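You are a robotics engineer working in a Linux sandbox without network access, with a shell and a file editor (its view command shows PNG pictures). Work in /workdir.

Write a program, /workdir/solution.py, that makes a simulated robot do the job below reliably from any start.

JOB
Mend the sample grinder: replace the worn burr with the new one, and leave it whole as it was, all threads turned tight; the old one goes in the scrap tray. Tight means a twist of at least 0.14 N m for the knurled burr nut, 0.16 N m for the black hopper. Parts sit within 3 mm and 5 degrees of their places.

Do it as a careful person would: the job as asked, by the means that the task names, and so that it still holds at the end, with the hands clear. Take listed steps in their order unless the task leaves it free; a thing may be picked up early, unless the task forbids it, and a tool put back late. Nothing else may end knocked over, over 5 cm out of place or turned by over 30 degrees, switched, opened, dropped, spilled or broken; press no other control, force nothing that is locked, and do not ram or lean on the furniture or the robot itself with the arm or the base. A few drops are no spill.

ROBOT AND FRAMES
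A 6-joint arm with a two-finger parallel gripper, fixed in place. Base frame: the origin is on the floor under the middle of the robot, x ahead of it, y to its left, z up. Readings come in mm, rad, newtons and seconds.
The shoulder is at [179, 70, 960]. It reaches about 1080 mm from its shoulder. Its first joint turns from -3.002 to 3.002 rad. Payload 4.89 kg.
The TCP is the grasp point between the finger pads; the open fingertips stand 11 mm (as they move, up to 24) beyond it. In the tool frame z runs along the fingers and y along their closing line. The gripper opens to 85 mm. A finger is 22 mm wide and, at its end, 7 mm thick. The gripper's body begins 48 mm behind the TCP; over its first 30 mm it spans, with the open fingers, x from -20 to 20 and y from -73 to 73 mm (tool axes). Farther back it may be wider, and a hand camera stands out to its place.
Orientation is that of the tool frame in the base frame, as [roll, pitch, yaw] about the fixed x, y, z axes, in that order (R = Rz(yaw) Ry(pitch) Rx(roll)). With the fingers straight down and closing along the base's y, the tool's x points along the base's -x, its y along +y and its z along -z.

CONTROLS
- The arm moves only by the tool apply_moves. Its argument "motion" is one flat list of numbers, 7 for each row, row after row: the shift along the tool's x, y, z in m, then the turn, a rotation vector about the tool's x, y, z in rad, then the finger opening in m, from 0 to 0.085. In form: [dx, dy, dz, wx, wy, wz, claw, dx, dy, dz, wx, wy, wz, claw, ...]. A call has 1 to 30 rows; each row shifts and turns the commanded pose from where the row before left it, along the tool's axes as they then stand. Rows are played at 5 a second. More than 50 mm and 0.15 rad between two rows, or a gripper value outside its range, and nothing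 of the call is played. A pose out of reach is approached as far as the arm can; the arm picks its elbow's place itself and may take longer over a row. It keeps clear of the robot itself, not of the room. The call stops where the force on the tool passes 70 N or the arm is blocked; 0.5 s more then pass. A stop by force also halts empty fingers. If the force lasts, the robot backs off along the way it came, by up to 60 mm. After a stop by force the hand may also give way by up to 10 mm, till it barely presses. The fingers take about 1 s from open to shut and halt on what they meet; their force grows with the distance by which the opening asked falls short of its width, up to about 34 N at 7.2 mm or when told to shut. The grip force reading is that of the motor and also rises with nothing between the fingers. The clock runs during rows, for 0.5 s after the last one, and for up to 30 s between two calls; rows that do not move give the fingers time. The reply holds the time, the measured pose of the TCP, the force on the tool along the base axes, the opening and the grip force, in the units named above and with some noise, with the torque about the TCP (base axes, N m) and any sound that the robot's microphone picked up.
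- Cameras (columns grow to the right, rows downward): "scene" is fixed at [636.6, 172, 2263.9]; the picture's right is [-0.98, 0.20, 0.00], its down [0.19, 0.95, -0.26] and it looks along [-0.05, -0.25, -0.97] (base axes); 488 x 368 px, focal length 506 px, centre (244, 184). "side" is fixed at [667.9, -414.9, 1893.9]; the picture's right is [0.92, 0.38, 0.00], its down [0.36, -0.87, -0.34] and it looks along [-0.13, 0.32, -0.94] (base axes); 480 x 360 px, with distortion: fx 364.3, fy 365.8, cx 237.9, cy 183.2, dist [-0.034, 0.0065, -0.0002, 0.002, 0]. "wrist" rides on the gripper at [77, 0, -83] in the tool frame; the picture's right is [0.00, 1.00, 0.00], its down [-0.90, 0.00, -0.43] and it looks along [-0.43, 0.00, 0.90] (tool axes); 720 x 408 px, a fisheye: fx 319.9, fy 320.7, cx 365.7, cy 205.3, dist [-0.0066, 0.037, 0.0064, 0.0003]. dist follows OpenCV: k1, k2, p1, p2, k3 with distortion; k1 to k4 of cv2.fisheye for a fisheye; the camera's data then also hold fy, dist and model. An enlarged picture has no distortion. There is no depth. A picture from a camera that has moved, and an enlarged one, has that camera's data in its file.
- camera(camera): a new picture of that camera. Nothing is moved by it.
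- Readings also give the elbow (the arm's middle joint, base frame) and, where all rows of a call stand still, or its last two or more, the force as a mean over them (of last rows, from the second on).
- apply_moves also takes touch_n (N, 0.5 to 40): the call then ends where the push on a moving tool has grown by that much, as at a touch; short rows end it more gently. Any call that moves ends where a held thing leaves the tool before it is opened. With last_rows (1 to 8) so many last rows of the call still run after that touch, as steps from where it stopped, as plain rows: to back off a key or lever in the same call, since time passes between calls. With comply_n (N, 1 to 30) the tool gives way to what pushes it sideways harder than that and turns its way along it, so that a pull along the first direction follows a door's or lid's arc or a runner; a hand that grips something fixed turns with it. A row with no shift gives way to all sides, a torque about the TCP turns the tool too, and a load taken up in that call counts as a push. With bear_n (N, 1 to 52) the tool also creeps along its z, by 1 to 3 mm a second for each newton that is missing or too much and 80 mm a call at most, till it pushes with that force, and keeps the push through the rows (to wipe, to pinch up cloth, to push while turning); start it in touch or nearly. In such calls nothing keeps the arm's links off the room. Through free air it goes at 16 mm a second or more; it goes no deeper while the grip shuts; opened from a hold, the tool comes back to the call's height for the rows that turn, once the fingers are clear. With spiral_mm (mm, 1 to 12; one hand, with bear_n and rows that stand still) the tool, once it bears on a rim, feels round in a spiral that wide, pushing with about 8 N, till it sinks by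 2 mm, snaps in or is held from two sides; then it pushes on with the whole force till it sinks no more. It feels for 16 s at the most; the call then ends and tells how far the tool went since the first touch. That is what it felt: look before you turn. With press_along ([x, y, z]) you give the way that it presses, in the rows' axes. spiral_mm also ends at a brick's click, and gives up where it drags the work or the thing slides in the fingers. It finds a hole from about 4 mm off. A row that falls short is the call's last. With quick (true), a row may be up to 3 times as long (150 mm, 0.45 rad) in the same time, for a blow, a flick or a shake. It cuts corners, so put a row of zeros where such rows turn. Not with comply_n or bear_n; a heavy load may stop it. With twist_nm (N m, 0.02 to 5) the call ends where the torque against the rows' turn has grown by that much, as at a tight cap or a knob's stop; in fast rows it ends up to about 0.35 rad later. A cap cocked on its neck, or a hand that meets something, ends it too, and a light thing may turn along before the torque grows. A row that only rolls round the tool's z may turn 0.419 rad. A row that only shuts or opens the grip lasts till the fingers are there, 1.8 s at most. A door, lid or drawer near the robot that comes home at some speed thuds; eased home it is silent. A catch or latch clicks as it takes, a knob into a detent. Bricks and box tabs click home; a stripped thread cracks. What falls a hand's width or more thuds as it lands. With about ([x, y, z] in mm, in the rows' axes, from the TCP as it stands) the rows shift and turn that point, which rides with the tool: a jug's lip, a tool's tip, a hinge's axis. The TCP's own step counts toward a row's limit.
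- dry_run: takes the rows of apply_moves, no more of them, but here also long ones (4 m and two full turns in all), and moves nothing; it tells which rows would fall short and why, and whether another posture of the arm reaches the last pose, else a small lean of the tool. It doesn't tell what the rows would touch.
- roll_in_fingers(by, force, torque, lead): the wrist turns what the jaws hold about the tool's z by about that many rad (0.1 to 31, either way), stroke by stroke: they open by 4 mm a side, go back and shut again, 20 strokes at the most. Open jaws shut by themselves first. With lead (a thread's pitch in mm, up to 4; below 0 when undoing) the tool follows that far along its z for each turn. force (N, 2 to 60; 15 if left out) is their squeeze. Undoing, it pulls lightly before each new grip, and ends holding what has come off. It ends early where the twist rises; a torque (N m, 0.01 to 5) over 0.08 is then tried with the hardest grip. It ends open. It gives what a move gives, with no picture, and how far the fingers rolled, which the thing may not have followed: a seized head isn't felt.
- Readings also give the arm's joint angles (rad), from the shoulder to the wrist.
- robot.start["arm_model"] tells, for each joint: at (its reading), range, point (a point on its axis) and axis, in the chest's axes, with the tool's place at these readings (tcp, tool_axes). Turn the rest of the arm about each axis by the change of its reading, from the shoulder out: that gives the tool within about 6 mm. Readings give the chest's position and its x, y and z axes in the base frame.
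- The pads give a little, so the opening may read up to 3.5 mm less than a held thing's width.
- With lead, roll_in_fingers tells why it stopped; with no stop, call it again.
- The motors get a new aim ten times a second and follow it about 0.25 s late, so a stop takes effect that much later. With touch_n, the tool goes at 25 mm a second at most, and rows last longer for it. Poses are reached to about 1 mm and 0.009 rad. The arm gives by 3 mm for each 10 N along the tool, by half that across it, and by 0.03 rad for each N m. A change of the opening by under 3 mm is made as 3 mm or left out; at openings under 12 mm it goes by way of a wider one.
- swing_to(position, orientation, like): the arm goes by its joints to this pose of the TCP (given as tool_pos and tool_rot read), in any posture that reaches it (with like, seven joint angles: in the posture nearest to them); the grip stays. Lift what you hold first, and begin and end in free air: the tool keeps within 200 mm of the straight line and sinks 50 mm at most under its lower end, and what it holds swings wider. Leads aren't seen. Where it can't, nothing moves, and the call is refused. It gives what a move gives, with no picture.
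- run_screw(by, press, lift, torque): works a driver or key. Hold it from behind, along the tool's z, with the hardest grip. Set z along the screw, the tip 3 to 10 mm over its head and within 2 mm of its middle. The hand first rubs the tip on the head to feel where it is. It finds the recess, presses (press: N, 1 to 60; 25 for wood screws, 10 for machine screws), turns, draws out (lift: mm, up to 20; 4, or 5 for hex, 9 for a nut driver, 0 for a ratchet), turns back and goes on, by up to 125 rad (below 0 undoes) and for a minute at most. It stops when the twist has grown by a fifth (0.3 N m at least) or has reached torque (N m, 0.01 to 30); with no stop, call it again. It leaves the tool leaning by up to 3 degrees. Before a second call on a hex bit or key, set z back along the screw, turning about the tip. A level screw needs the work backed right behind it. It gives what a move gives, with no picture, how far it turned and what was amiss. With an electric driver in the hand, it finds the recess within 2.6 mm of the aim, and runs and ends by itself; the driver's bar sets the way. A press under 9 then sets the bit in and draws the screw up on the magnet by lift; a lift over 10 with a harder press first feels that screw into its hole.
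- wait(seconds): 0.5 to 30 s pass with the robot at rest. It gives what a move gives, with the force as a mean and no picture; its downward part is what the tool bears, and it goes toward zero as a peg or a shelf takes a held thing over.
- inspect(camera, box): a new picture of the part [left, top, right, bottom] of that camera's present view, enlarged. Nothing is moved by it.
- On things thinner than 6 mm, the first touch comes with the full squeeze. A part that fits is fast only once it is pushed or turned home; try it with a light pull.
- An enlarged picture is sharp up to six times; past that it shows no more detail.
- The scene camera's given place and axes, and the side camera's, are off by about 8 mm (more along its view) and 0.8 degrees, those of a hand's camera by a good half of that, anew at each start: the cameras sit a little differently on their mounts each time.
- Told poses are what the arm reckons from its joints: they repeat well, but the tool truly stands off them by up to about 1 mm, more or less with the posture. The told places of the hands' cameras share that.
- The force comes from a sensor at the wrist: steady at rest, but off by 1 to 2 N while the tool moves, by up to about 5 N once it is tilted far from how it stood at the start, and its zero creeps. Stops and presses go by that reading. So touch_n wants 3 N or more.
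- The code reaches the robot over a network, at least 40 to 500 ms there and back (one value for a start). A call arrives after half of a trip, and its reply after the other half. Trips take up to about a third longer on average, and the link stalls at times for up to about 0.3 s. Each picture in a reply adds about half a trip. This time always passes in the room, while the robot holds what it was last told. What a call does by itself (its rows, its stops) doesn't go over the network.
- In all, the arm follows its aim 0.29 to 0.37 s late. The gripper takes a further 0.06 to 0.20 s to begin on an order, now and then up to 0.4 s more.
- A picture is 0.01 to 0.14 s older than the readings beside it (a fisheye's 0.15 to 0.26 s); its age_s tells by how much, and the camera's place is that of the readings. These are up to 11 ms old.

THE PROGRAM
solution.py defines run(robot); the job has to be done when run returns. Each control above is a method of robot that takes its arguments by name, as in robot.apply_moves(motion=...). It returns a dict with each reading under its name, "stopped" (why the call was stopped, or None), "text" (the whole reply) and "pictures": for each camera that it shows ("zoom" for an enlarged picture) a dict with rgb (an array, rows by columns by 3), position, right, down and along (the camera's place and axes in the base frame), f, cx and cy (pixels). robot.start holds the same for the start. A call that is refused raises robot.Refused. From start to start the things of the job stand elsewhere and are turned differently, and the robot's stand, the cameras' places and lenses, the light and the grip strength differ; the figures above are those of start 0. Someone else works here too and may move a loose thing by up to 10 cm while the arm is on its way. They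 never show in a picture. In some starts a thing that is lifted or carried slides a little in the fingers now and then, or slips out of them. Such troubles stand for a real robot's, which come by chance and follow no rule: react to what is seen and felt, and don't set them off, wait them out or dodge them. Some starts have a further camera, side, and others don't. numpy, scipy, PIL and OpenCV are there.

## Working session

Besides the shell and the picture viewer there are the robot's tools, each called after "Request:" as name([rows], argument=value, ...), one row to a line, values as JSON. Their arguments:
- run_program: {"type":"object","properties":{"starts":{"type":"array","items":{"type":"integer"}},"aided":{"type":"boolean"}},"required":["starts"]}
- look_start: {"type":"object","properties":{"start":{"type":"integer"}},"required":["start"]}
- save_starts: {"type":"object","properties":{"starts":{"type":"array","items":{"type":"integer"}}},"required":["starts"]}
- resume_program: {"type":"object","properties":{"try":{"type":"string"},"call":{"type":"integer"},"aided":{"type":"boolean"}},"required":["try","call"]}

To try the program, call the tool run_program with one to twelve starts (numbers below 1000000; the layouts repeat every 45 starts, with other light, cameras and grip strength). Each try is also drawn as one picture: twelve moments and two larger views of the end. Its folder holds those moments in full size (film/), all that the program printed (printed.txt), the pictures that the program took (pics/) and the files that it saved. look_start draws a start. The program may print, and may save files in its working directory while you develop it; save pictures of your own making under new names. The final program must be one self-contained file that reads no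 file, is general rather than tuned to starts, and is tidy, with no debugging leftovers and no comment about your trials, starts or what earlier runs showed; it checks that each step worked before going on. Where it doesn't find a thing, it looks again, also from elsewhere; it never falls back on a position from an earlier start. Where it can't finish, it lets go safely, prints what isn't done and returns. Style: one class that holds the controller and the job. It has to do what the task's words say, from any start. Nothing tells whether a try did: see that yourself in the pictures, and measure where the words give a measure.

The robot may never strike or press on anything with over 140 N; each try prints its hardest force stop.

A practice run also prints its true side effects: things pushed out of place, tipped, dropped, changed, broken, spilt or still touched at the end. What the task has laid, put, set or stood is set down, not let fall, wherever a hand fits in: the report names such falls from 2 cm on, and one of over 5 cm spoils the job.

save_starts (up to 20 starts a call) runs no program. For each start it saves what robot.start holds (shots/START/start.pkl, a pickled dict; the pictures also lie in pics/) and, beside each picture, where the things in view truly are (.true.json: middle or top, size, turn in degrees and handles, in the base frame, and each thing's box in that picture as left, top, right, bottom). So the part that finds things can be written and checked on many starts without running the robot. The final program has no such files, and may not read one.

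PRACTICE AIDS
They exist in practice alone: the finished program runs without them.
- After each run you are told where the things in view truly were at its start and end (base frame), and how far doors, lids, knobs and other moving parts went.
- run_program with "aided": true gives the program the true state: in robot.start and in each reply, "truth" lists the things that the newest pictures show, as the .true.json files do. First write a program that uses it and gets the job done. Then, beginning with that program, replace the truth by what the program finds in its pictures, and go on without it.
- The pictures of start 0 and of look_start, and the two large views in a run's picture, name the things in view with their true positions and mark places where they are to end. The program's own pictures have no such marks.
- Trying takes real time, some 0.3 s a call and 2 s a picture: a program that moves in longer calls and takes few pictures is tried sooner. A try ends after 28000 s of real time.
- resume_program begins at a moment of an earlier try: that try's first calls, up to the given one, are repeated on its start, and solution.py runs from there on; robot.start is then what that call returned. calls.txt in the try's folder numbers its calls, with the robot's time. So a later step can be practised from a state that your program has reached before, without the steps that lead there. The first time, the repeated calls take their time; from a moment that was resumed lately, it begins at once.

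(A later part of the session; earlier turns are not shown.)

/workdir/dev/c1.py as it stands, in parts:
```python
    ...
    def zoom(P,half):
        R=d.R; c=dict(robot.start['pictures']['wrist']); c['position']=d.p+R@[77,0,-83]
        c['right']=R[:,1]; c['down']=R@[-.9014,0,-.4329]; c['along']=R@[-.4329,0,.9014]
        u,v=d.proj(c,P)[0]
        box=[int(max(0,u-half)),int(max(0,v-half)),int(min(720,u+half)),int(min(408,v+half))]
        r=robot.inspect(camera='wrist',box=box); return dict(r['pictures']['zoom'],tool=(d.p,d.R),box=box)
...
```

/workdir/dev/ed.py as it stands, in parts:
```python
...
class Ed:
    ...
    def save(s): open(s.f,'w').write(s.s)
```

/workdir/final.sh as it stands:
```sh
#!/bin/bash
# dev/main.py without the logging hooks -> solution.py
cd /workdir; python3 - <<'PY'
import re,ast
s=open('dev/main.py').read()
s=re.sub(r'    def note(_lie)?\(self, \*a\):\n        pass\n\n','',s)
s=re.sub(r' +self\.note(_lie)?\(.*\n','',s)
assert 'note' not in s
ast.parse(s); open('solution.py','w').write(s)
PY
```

View /tmp/a.png

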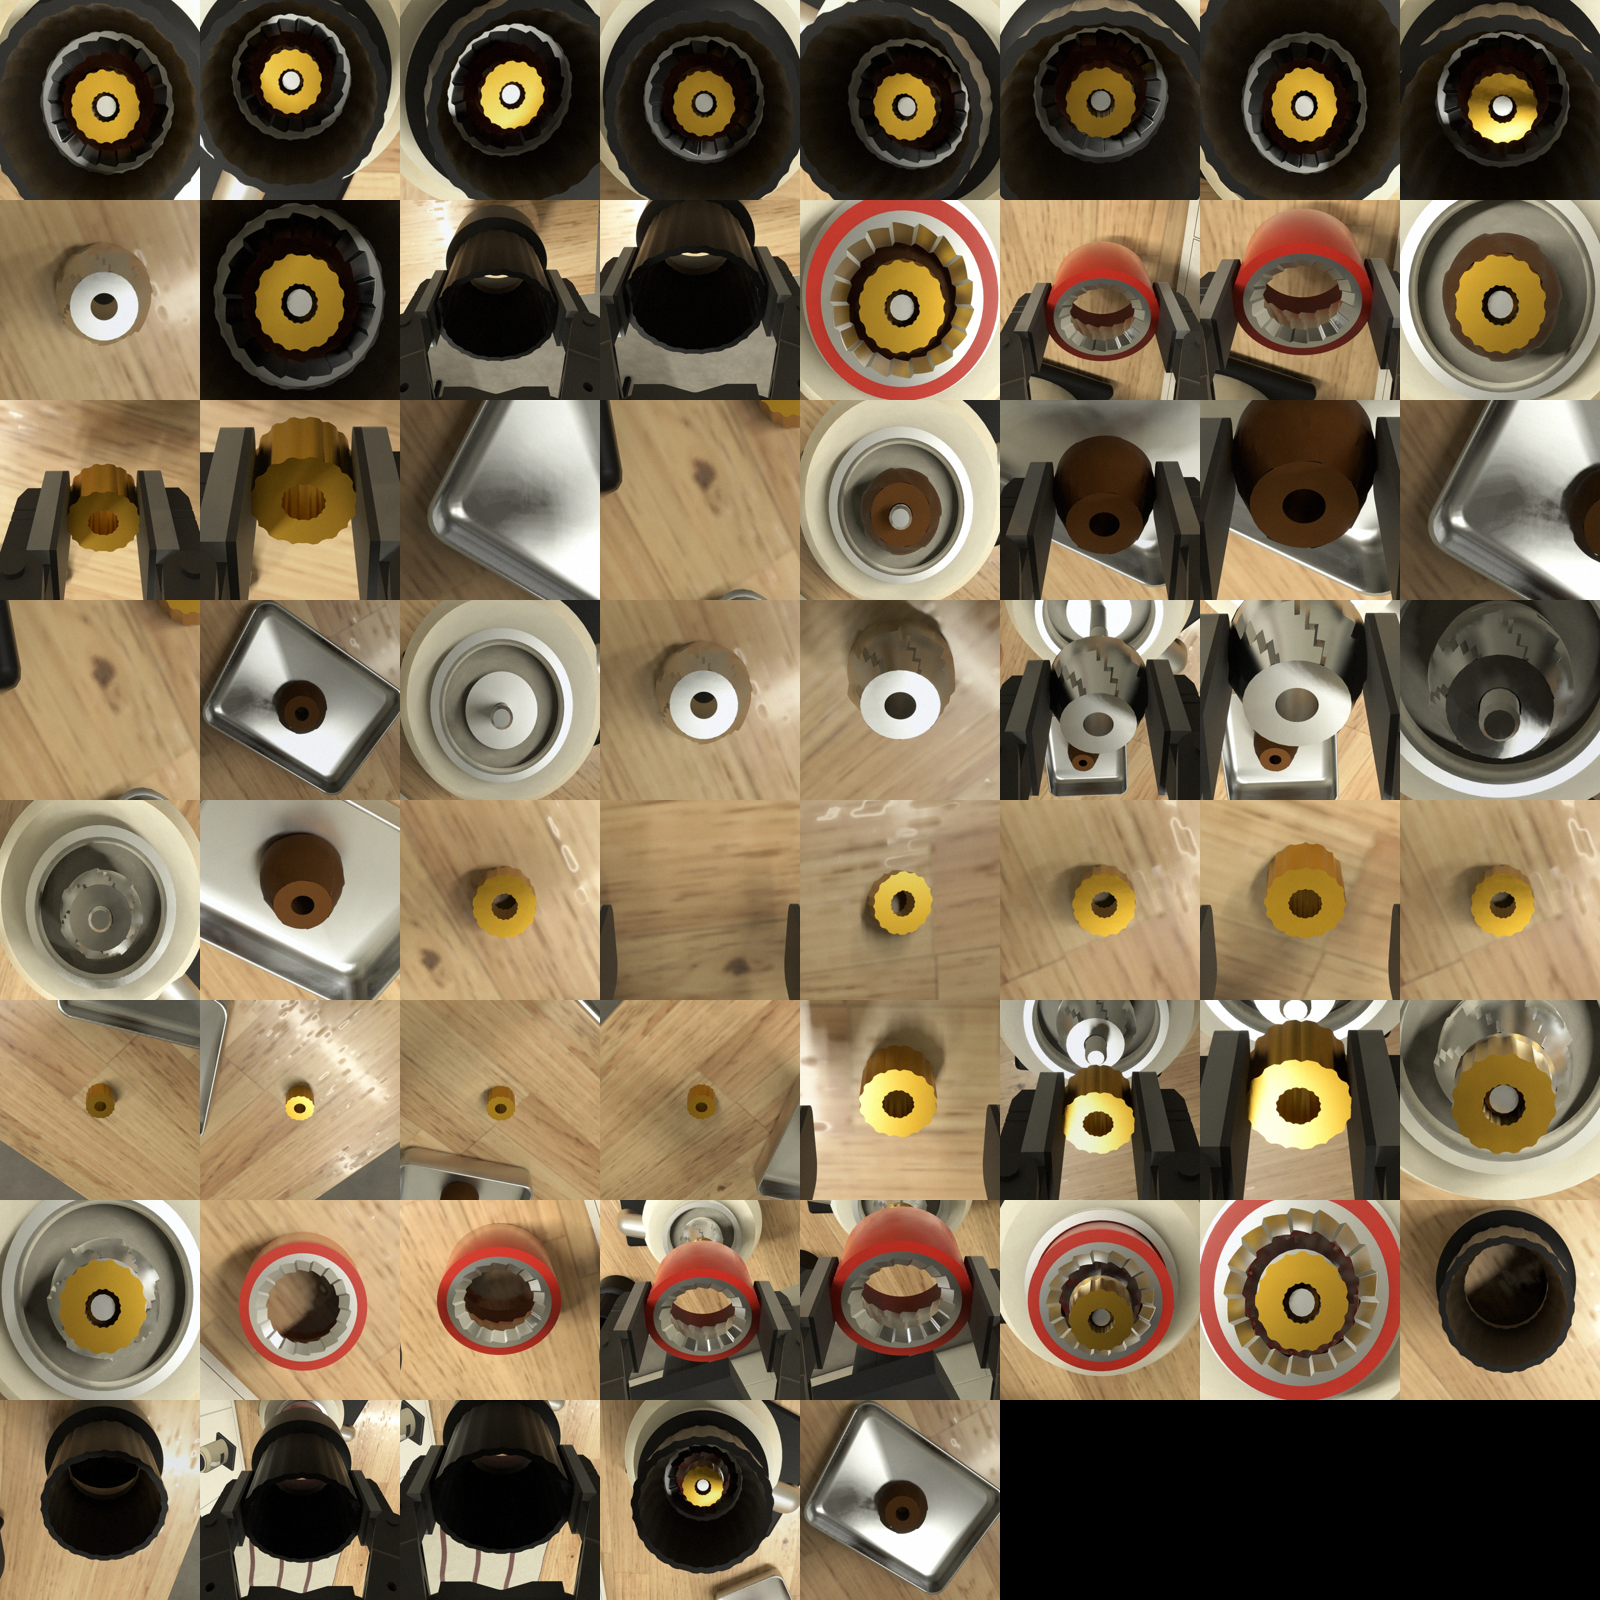

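Request:
run_program(starts=[32,33,34,35,36,37,38,39,40,41,42,43])

```text
start 32: the program ran to its end; ended at 717 s after 346 calls; force stops 0; side effects: none; picture: runs/043_start32/film.png
truly, at the start (base frame, mm): sample grinder middle [610.0, -271.0, 999.0], turned -169.0 degrees; new burr middle [654.0, -71.0, 922.0], turned 93.0 degrees; red cutting ring middle [614.0, -293.0, 1061.0], turned -169.0 degrees; knurled burr nut middle [614.0, -293.0, 1084.0], turned -169.0 degrees; black hopper middle [614.0, -293.0, 1088.0], turned -169.0 degrees; worn burr middle [614.0, -293.0, 1065.0], turned -169.0 degrees; scrap top [756.0, -116.0, 914.0], turned -176.0 degrees
truly, at the end (base frame, mm): sample grinder middle [610.0, -271.0, 999.0], turned -169.0 degrees; new burr middle [615.0, -293.0, 1065.0], turned 72.0 degrees; red cutting ring middle [614.0, -292.0, 1061.0], turned -169.0 degrees; knurled burr nut middle [614.0, -293.0, 1084.0], turned 57.0 degrees; black hopper middle [614.0, -293.0, 1089.0], turned 66.0 degrees; worn burr middle [758.0, -119.0, 926.0], turned 176.0 degrees; scrap top [756.0, -116.0, 914.0], turned -176.0 degrees; grinder leaflet middle [674.0, -501.0, 1043.0], turned -180.0 degrees; scrap tray middle [756.0, -116.0, 921.0], turned -176.0 degrees
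truly, parts that move: top sink unit drawer slides from 0 (shut) to 475 (open) mm: 0 at the start, 0 to 0 on the way, 0 at the end; second sink unit drawer slides from 0 (shut) to 475 (open) mm: 0 at the start, 0 to 0 on the way, 0 at the end
Setback: the nut is no longer where it was.
The grinder is mended.

start 33: the program ran to its end; ended at 617 s after 326 calls; force stops 0; side effects: none; picture: runs/043_start33/film.png
truly, at the start (base frame, mm): sample grinder middle [645.0, -352.0, 999.0], turned 171.0 degrees; new burr middle [491.0, -285.0, 922.0], turned 162.0 degrees; red cutting ring middle [642.0, -374.0, 1061.0], turned 171.0 degrees; knurled burr nut middle [642.0, -374.0, 1084.0], turned 171.0 degrees; black hopper middle [642.0, -374.0, 1088.0], turned 171.0 degrees; scrap top [746.0, -167.0, 914.0], turned 147.0 degrees
truly, at the end (base frame, mm): sample grinder middle [645.0, -352.0, 999.0], turned 171.0 degrees; new burr middle [642.0, -374.0, 1065.0], turned 169.0 degrees; red cutting ring middle [642.0, -375.0, 1061.0], turned -166.0 degrees; knurled burr nut middle [642.0, -374.0, 1084.0], turned -157.0 degrees; black hopper middle [642.0, -374.0, 1089.0], turned 1.0 degrees; worn burr middle [747.0, -167.0, 926.0], turned 122.0 degrees; scrap top [746.0, -167.0, 914.0], turned 147.0 degrees; grinder leaflet middle [622.0, -581.0, 1043.0], turned 180.0 degrees; scrap tray middle [746.0, -167.0, 921.0], turned 147.0 degrees
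truly, parts that move: top sink unit drawer slides from 0 (shut) to 475 (open) mm: 0 at the start, 0 to 0 on the way, 0 at the end; second sink unit drawer slides from 0 (shut) to 475 (open) mm: 0 at the start, 0 to 0 on the way, 0 at the end; third sink unit drawer slides from 0 (shut) to 475 (open) mm: 0 at the start, 0 to 0 on the way, 0 at the end
The grinder is mended.

start 34: the program ran to its end; ended at 642 s after 338 calls; force stops 0; side effects: none; picture: runs/043_start34/film.png
truly, at the start (base frame, mm): sample grinder middle [693.0, -172.0, 999.0], turned 177.0 degrees; new burr middle [847.0, -274.0, 922.0], turned -64.0 degrees; red cutting ring middle [692.0, -195.0, 1061.0], turned 177.0 degrees; knurled burr nut middle [692.0, -195.0, 1084.0], turned 177.0 degrees; black hopper middle [692.0, -195.0, 1088.0], turned 177.0 degrees; worn burr middle [692.0, -195.0, 1065.0], turned 177.0 degrees; scrap top [832.0, -155.0, 914.0], turned -178.0 degrees
truly, at the end (base frame, mm): sample grinder middle [693.0, -172.0, 999.0], turned 177.0 degrees; new burr middle [692.0, -195.0, 1065.0], turned -71.0 degrees; red cutting ring middle [692.0, -195.0, 1061.0], turned 177.0 degrees; knurled burr nut middle [692.0, -195.0, 1084.0], turned 133.0 degrees; black hopper middle [692.0, -195.0, 1089.0], turned -62.0 degrees; worn burr middle [832.0, -155.0, 926.0], turned 65.0 degrees; scrap top [832.0, -155.0, 914.0], turned -178.0 degrees; scrap tray middle [832.0, -155.0, 921.0], turned -178.0 degrees; grinder leaflet middle [680.0, -467.0, 1043.0], turned 178.0 degrees
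truly, parts that move: top sink unit drawer slides from 0 (shut) to 475 (open) mm: 0 at the start, 0 to 0 on the way, 0 at the end; second sink unit drawer slides from 0 (shut) to 475 (open) mm: 0 at the start, 0 to 0 on the way, 0 at the end; third sink unit drawer slides from 0 (shut) to 475 (open) mm: 0 at the start, 0 to 0 on the way, 0 at the end
The grinder is mended.

start 35: the program ran to its end; ended at 899 s after 376 calls; force stops 0; side effects: none; picture: runs/043_start35/film.png
truly, at the start (base frame, mm): sample grinder middle [663.0, -180.0, 999.0], turned -149.0 degrees; new burr middle [491.0, -178.0, 922.0], turned 22.0 degrees; red cutting ring middle [675.0, -199.0, 1061.0], turned -149.0 degrees; knurled burr nut middle [675.0, -199.0, 1084.0], turned -149.0 degrees; black hopper middle [675.0, -199.0, 1088.0], turned -149.0 degrees; worn burr middle [675.0, -199.0, 1065.0], turned -149.0 degrees; scrap top [867.0, -149.0, 914.0], turned -174.0 degrees
truly, at the end (base frame, mm): sample grinder middle [663.0, -180.0, 999.0], turned -149.0 degrees; new burr middle [675.0, -199.0, 1065.0], turned 30.0 degrees; red cutting ring middle [674.0, -199.0, 1061.0], turned 115.0 degrees; knurled burr nut middle [675.0, -199.0, 1084.0], turned -164.0 degrees; black hopper middle [675.0, -199.0, 1089.0], turned 17.0 degrees; worn burr middle [867.0, -149.0, 926.0], turned -173.0 degrees; scrap top [867.0, -149.0, 914.0], turned -174.0 degrees; grinder leaflet middle [694.0, -460.0, 1043.0], turned -169.0 degrees; scrap tray middle [867.0, -149.0, 921.0], turned -174.0 degrees
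truly, parts that move: top sink unit drawer slides from 0 (shut) to 475 (open) mm: 0 at the start, 0 to 0 on the way, 0 at the end; second sink unit drawer slides from 0 (shut) to 475 (open) mm: 0 at the start, 0 to 0 on the way, 0 at the end
Setback: the ring slipped out of the fingers.
The grinder is mended.

start 36: the program ran to its end; ended at 633 s after 317 calls; force stops 0; side effects: none; picture: runs/043_start36/film.png
truly, at the start (base frame, mm): sample grinder middle [768.0, -335.0, 999.0], turned -166.0 degrees; new burr middle [491.0, -325.0, 922.0], turned 117.0 degrees; red cutting ring middle [774.0, -357.0, 1061.0], turned -166.0 degrees; knurled burr nut middle [774.0, -357.0, 1084.0], turned -166.0 degrees; black hopper middle [774.0, -357.0, 1088.0], turned -166.0 degrees; worn burr middle [774.0, -357.0, 1065.0], turned -166.0 degrees; scrap top [584.0, -273.0, 914.0], turned -74.0 degrees
truly, at the end (base frame, mm): sample grinder middle [768.0, -335.0, 999.0], turned -166.0 degrees; new burr middle [774.0, -357.0, 1065.0], turned 131.0 degrees; red cutting ring middle [774.0, -358.0, 1061.0], turned -166.0 degrees; knurled burr nut middle [774.0, -357.0, 1084.0], turned -131.0 degrees; black hopper middle [774.0, -357.0, 1089.0], turned 1.0 degrees; worn burr middle [584.0, -275.0, 926.0], turned -136.0 degrees; scrap top [584.0, -273.0, 914.0], turned -74.0 degrees; grinder leaflet middle [664.0, -553.0, 1043.0], turned 177.0 degrees; scrap tray middle [584.0, -273.0, 921.0], turned -74.0 degrees
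truly, parts that move: top sink unit drawer slides from 0 (shut) to 475 (open) mm: 0 at the start, 0 to 0 on the way, 0 at the end; second sink unit drawer slides from 0 (shut) to 475 (open) mm: 0 at the start, 0 to 0 on the way, 0 at the end
The grinder is mended.

start 37: the program ran to its end; ended at 720 s after 353 calls; force stops 0; side effects: none; picture: runs/043_start37/film.png
truly, at the start (base frame, mm): sample grinder middle [722.0, -277.0, 999.0], turned 164.0 degrees; new burr middle [608.0, -75.0, 922.0], turned 89.0 degrees; red cutting ring middle [715.0, -298.0, 1061.0], turned 164.0 degrees; knurled burr nut middle [715.0, -298.0, 1084.0], turned 164.0 degrees; black hopper middle [715.0, -298.0, 1088.0], turned 164.0 degrees; scrap top [945.0, -198.0, 914.0], turned 164.0 degrees
truly, at the end (base frame, mm): sample grinder middle [722.0, -277.0, 999.0], turned 164.0 degrees; new burr middle [716.0, -298.0, 1065.0], turned 75.0 degrees; red cutting ring middle [715.0, -298.0, 1061.0], turned 117.0 degrees; knurled burr nut middle [715.0, -298.0, 1084.0], turned 122.0 degrees; black hopper middle [715.0, -298.0, 1089.0], turned 38.0 degrees; worn burr middle [945.0, -200.0, 926.0], turned 126.0 degrees; scrap top [945.0, -198.0, 914.0], turned 164.0 degrees; grinder leaflet middle [795.0, -513.0, 1043.0], turned 178.0 degrees; scrap tray middle [945.0, -198.0, 921.0], turned 164.0 degrees
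truly, parts that move: top sink unit drawer slides from 0 (shut) to 475 (open) mm: 0 at the start, 0 to 0 on the way, 0 at the end; second sink unit drawer slides from 0 (shut) to 475 (open) mm: 0 at the start, 0 to 0 on the way, 0 at the end
The grinder is mended.

start 38: the program ran to its end; ended at 898 s after 462 calls; force stops 0; side effects: none; picture: runs/043_start38/film.png
truly, at the start (base frame, mm): sample grinder middle [601.0, -139.0, 999.0], turned -175.0 degrees; new burr middle [500.0, -162.0, 922.0], turned 97.0 degrees; red cutting ring middle [603.0, -161.0, 1061.0], turned -175.0 degrees; knurled burr nut middle [603.0, -161.0, 1084.0], turned -175.0 degrees; black hopper middle [603.0, -161.0, 1088.0], turned -175.0 degrees; worn burr middle [603.0, -161.0, 1065.0], turned -175.0 degrees; scrap top [785.0, -292.0, 914.0], turned 172.0 degrees; grinder leaflet middle [592.0, -498.0, 1043.0], turned -176.0 degrees
truly, at the end (base frame, mm): sample grinder middle [601.0, -139.0, 999.0], turned -175.0 degrees; new burr middle [603.0, -162.0, 1065.0], turned 79.0 degrees; red cutting ring middle [602.0, -161.0, 1061.0], turned -176.0 degrees; knurled burr nut middle [602.0, -161.0, 1084.0], turned 161.0 degrees; black hopper middle [602.0, -161.0, 1089.0], turned -12.0 degrees; worn burr middle [785.0, -292.0, 926.0], turned 81.0 degrees; scrap top [785.0, -292.0, 914.0], turned 172.0 degrees; scrap tray middle [785.0, -292.0, 921.0], turned 172.0 degrees; grinder leaflet middle [592.0, -498.0, 1043.0], turned -176.0 degrees
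truly, parts that move: top sink unit drawer slides from 0 (shut) to 475 (open) mm: 0 at the start, 0 to 0 on the way, 0 at the end; second sink unit drawer slides from 0 (shut) to 475 (open) mm: 0 at the start, 0 to 0 on the way, 0 at the end
Setback: the new burr sat badly in the fingers.
The grinder is mended.

start 39: the program ran to its end; ended at 644 s after 349 calls; force stops 0; side effects: none; picture: runs/043_start39/film.png
truly, at the start (base frame, mm): sample grinder middle [533.0, -382.0, 999.0], turned -142.0 degrees; new burr middle [462.0, -246.0, 922.0], turned 94.0 degrees; red cutting ring middle [547.0, -400.0, 1061.0], turned -142.0 degrees; knurled burr nut middle [547.0, -400.0, 1084.0], turned -142.0 degrees; black hopper middle [547.0, -400.0, 1088.0], turned -142.0 degrees; worn burr middle [547.0, -400.0, 1065.0], turned -142.0 degrees; scrap top [748.0, -284.0, 914.0], turned 168.0 degrees
truly, at the end (base frame, mm): sample grinder middle [533.0, -382.0, 999.0], turned -142.0 degrees; new burr middle [547.0, -400.0, 1065.0], turned 86.0 degrees; red cutting ring middle [546.0, -400.0, 1061.0], turned -74.0 degrees; knurled burr nut middle [547.0, -400.0, 1084.0], turned 86.0 degrees; black hopper middle [547.0, -400.0, 1089.0], turned 96.0 degrees; worn burr middle [749.0, -285.0, 926.0], turned -158.0 degrees; scrap top [748.0, -284.0, 914.0], turned 168.0 degrees; grinder leaflet middle [597.0, -621.0, 1043.0], turned 179.0 degrees; scrap tray middle [748.0, -284.0, 921.0], turned 168.0 degrees
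truly, parts that move: top sink unit drawer slides from 0 (shut) to 475 (open) mm: 0 at the start, 0 to 0 on the way, 0 at the end; second sink unit drawer slides from 0 (shut) to 475 (open) mm: 0 at the start, 0 to 0 on the way, 0 at the end
The grinder is mended.

start 40: the program ran to its end; ended at 664 s after 359 calls; force stops 0; side effects: none; picture: runs/043_start40/film.png
truly, at the start (base frame, mm): sample grinder middle [643.0, -171.0, 999.0], turned 161.0 degrees; new burr middle [483.0, -111.0, 922.0], turned 47.0 degrees; red cutting ring middle [636.0, -192.0, 1061.0], turned 161.0 degrees; knurled burr nut middle [636.0, -192.0, 1084.0], turned 161.0 degrees; black hopper middle [636.0, -192.0, 1088.0], turned 161.0 degrees; worn burr middle [636.0, -192.0, 1065.0], turned 161.0 degrees; scrap top [807.0, -175.0, 914.0], turned -165.0 degrees
truly, at the end (base frame, mm): sample grinder middle [643.0, -171.0, 999.0], turned 161.0 degrees; new burr middle [637.0, -192.0, 1065.0], turned 48.0 degrees; red cutting ring middle [636.0, -192.0, 1061.0], turned 138.0 degrees; knurled burr nut middle [636.0, -192.0, 1084.0], turned 5.0 degrees; black hopper middle [636.0, -192.0, 1089.0], turned -33.0 degrees; worn burr middle [806.0, -175.0, 926.0], turned 66.0 degrees; scrap top [807.0, -175.0, 914.0], turned -165.0 degrees; grinder leaflet middle [713.0, -462.0, 1043.0], turned -173.0 degrees; scrap tray middle [807.0, -175.0, 921.0], turned -165.0 degrees
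truly, parts that move: top sink unit drawer slides from 0 (shut) to 475 (open) mm: 0 at the start, 0 to 0 on the way, 0 at the end; second sink unit drawer slides from 0 (shut) to 475 (open) mm: 0 at the start, 0 to 0 on the way, 0 at the end
The grinder is mended.

start 41: the program ran to its end; ended at 697 s after 329 calls; force stops 0; side effects: none; picture: runs/043_start41/film.png
truly, at the start (base frame, mm): sample grinder middle [508.0, -280.0, 999.0], turned 170.0 degrees; new burr middle [667.0, -281.0, 922.0], turned 59.0 degrees; red cutting ring middle [504.0, -302.0, 1061.0], turned 170.0 degrees; knurled burr nut middle [504.0, -302.0, 1084.0], turned 170.0 degrees; black hopper middle [504.0, -302.0, 1088.0], turned 170.0 degrees; scrap top [718.0, -102.0, 914.0], turned 175.0 degrees
truly, at the end (base frame, mm): sample grinder middle [508.0, -280.0, 999.0], turned 170.0 degrees; new burr middle [503.0, -302.0, 1065.0], turned 42.0 degrees; red cutting ring middle [503.0, -302.0, 1061.0], turned 123.0 degrees; knurled burr nut middle [504.0, -302.0, 1084.0], turned -94.0 degrees; black hopper middle [504.0, -302.0, 1089.0], turned 46.0 degrees; worn burr middle [719.0, -103.0, 926.0], turned 163.0 degrees; scrap top [718.0, -102.0, 914.0], turned 175.0 degrees; grinder leaflet middle [638.0, -512.0, 1043.0], turned -176.0 degrees; scrap tray middle [718.0, -102.0, 921.0], turned 175.0 degrees
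truly, parts that move: top sink unit drawer slides from 0 (shut) to 475 (open) mm: 0 at the start, 0 to 0 on the way, 0 at the end; second sink unit drawer slides from 0 (shut) to 475 (open) mm: 0 at the start, 0 to 0 on the way, 0 at the end
The grinder is mended.

start 42: the program ran to its end; ended at 717 s after 340 calls; force stops 0; side effects: none; picture: runs/043_start42/film.png
truly, at the start (base frame, mm): sample grinder middle [643.0, -272.0, 999.0], turned -156.0 degrees; new burr middle [770.0, -353.0, 922.0], turned 145.0 degrees; red cutting ring middle [652.0, -292.0, 1061.0], turned -156.0 degrees; knurled burr nut middle [652.0, -292.0, 1084.0], turned -156.0 degrees; black hopper middle [652.0, -292.0, 1088.0], turned -156.0 degrees; worn burr middle [652.0, -292.0, 1065.0], turned -156.0 degrees; scrap top [846.0, -235.0, 914.0], turned -160.0 degrees
truly, at the end (base frame, mm): sample grinder middle [643.0, -272.0, 999.0], turned -156.0 degrees; new burr middle [652.0, -292.0, 1065.0], turned 142.0 degrees; red cutting ring middle [652.0, -293.0, 1061.0], turned -162.0 degrees; knurled burr nut middle [652.0, -292.0, 1084.0], turned 143.0 degrees; black hopper middle [652.0, -292.0, 1089.0], turned 80.0 degrees; worn burr middle [847.0, -235.0, 926.0], turned 152.0 degrees; scrap top [846.0, -235.0, 914.0], turned -160.0 degrees; scrap tray middle [846.0, -235.0, 921.0], turned -160.0 degrees; grinder leaflet middle [690.0, -618.0, 1043.0], turned 178.0 degrees
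truly, parts that move: top sink unit drawer slides from 0 (shut) to 475 (open) mm: 0 at the start, 0 to 0 on the way, 0 at the end; second sink unit drawer slides from 0 (shut) to 475 (open) mm: 0 at the start, 0 to 0 on the way, 0 at the end
Setback: the ring slipped out of the fingers.
The grinder is mended.

start 43: the program ran to its end; ended at 819 s after 377 calls; force stops 0; side effects: none; picture: runs/043_start43/film.png
truly, at the start (base frame, mm): sample grinder middle [624.0, -291.0, 999.0], turned 148.0 degrees; new burr middle [622.0, -144.0, 922.0], turned 30.0 degrees; red cutting ring middle [612.0, -310.0, 1061.0], turned 148.0 degrees; knurled burr nut middle [612.0, -310.0, 1084.0], turned 148.0 degrees; black hopper middle [612.0, -310.0, 1088.0], turned 148.0 degrees; scrap top [814.0, -144.0, 914.0], turned 154.0 degrees
truly, at the end (base frame, mm): sample grinder middle [624.0, -291.0, 999.0], turned 148.0 degrees; new burr middle [613.0, -310.0, 1065.0], turned 7.0 degrees; red cutting ring middle [613.0, -310.0, 1061.0], turned 137.0 degrees; knurled burr nut middle [612.0, -310.0, 1084.0], turned 19.0 degrees; black hopper middle [612.0, -310.0, 1089.0], turned 25.0 degrees; worn burr middle [813.0, -146.0, 926.0], turned 97.0 degrees; scrap top [814.0, -144.0, 914.0], turned 154.0 degrees; grinder leaflet middle [697.0, -514.0, 1043.0], turned 178.0 degrees; scrap tray middle [814.0, -144.0, 921.0], turned 154.0 degrees
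truly, parts that move: top sink unit drawer slides from 0 (shut) to 475 (open) mm: 0 at the start, 0 to 0 on the way, 0 at the end; second sink unit drawer slides from 0 (shut) to 475 (open) mm: 0 at the start, 0 to 0 on the way, 0 at the end
Setback: the ring slipped out of the fingers.
Setback: the ring is no longer where it was.
The grinder is mended.
```

Request:
run_program(starts=[44])

```text
start 44: the program ran to its end; ended at 890 s after 401 calls; force stops 0; side effects: none; picture: runs/044_start44/film.png
truly, at the start (base frame, mm): sample grinder middle [685.0, -217.0, 999.0], turned -168.0 degrees; new burr middle [531.0, -249.0, 922.0], turned 124.0 degrees; red cutting ring middle [690.0, -239.0, 1061.0], turned -168.0 degrees; knurled burr nut middle [690.0, -239.0, 1084.0], turned -168.0 degrees; black hopper middle [690.0, -239.0, 1088.0], turned -168.0 degrees; worn burr middle [690.0, -239.0, 1065.0], turned -168.0 degrees; scrap top [872.0, -161.0, 914.0], turned 161.0 degrees
truly, at the end (base frame, mm): sample grinder middle [685.0, -217.0, 999.0], turned -168.0 degrees; new burr middle [690.0, -239.0, 1065.0], turned 124.0 degrees; red cutting ring middle [690.0, -239.0, 1061.0], turned -146.0 degrees; knurled burr nut middle [690.0, -239.0, 1084.0], turned -52.0 degrees; black hopper middle [690.0, -239.0, 1089.0], turned 45.0 degrees; worn burr middle [872.0, -163.0, 926.0], turned 144.0 degrees; scrap top [872.0, -161.0, 914.0], turned 161.0 degrees; grinder leaflet middle [697.0, -498.0, 1043.0], turned -176.0 degrees; scrap tray middle [872.0, -161.0, 921.0], turned 161.0 degrees
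truly, parts that move: top sink unit drawer slides from 0 (shut) to 475 (open) mm: 0 at the start, 0 to 0 on the way, 0 at the end; second sink unit drawer slides from 0 (shut) to 475 (open) mm: 0 at the start, 0 to 0 on the way, 0 at the end; third sink unit drawer slides from 0 (shut) to 475 (open) mm: 0 at the start, 0 to 0 on the way, 0 at the end
Setback: the worn burr slipped out of the fingers.
Setback: the worn burr slipped out of the fingers.
Setback: the nut is no longer where it was.
The grinder is mended.
```

```bash
cd /workdir && python3 - <<'E'
from PIL import Image, ImageDraw
import glob
ds=sorted(glob.glob('runs/043_start*'))+sorted(glob.glob('runs/044_start*'))
o=Image.new('RGB',(4*400,200*((len(ds)+3)//4)))
for i,d in enumerate(ds):
    fs=sorted(glob.glob(d+'/pics/*zoom.png'))[-2:]
    for j,f in enumerate(fs):
        im=Image.open(f).convert('RGB'); im.thumbnail((200,200)); o.paste(im,(400*(i%4)+200*j,200*(i//4)))
    ImageDraw.Draw(o).text((400*(i%4)+4,200*(i//4)+4),d[-2:],fill='cyan')
o.save('/tmp/a.png')
for d in ds:
    calls=[l.split()[3] for l in open(d+'/calls.txt') if len(l.split())>3]
    print(d, 'tighten passes:', calls.count('wait')//3, '|', open(d+'/printed.txt').read().strip().replace('\n',' '))
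E
cmp <(./final.sh; cat solution.py) runs/043_start32/solution.py && echo same-file
```

```text
runs/043_start32 tighten passes: 2 | Setback: the nut is no longer where it was. The grinder is mended.
runs/043_start33 tighten passes: 2 | The grinder is mended.
runs/043_start34 tighten passes: 2 | The grinder is mended.
runs/043_start35 tighten passes: 2 | Setback: the ring slipped out of the fingers. The grinder is mended.
runs/043_start36 tighten passes: 2 | The grinder is mended.
runs/043_start37 tighten passes: 2 | The grinder is mended.
runs/043_start38 tighten passes: 4 | Setback: the new burr sat badly in the fingers. The grinder is mended.
runs/043_start39 tighten passes: 2 | The grinder is mended.
runs/043_start40 tighten passes: 2 | The grinder is mended.
runs/043_start41 tighten passes: 2 | The grinder is mended.
runs/043_start42 tighten passes: 2 | Setback: the ring slipped out of the fingers. The grinder is mended.
runs/043_start43 tighten passes: 2 | Setback: the ring slipped out of the fingers. Setback: the ring is no longer where it was. The grinder is mended.
runs/044_start44 tighten passes: 2 | Setback: the worn burr slipped out of the fingers. Setback: the worn burr slipped out of the fingers. Setback: the nut is no longer where it was. The grinder is mended.
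same-file
```

View /tmp/a.png

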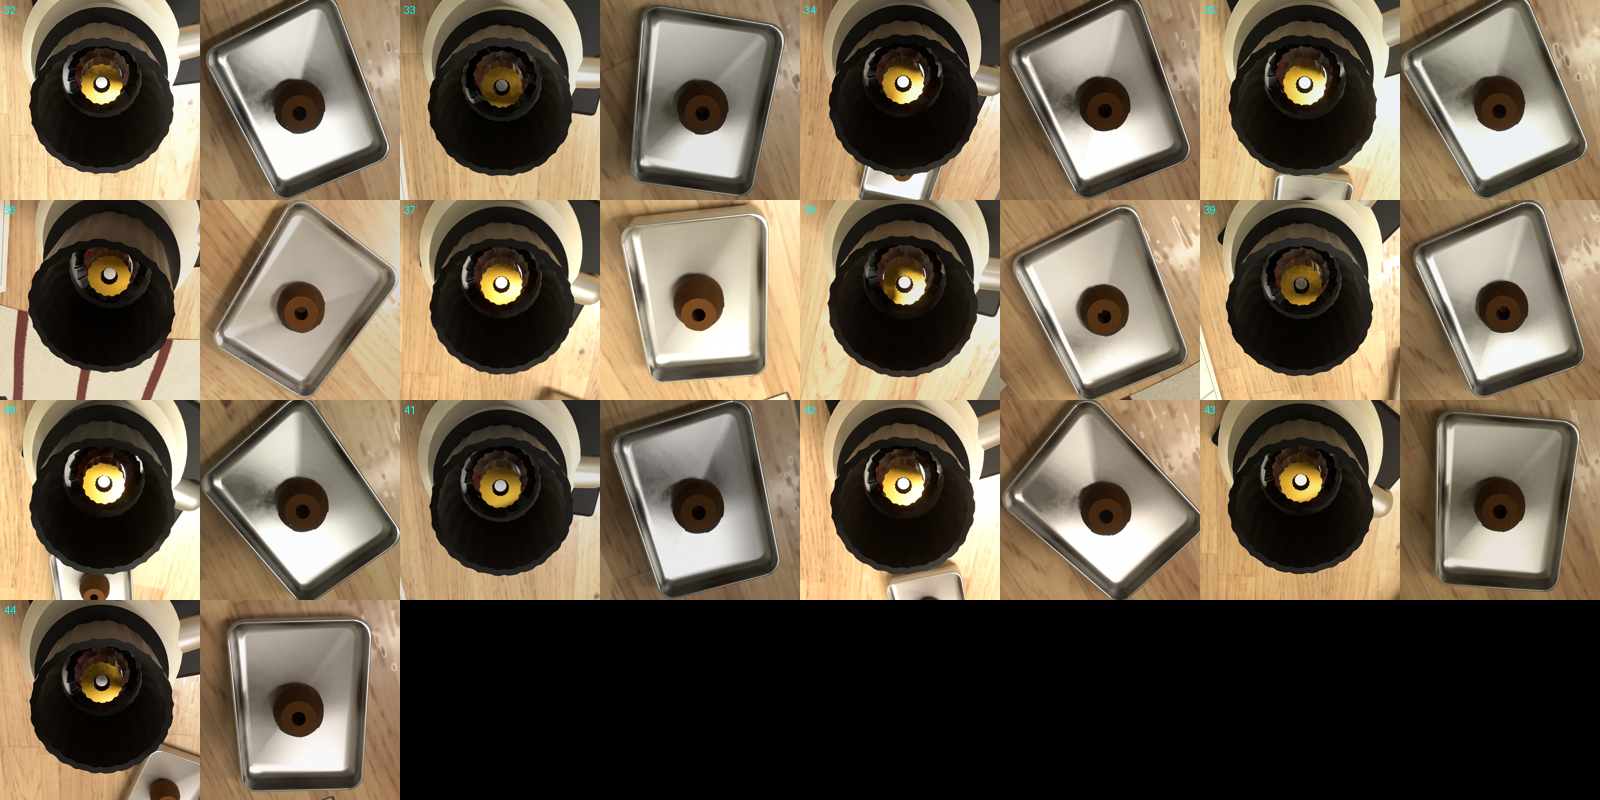

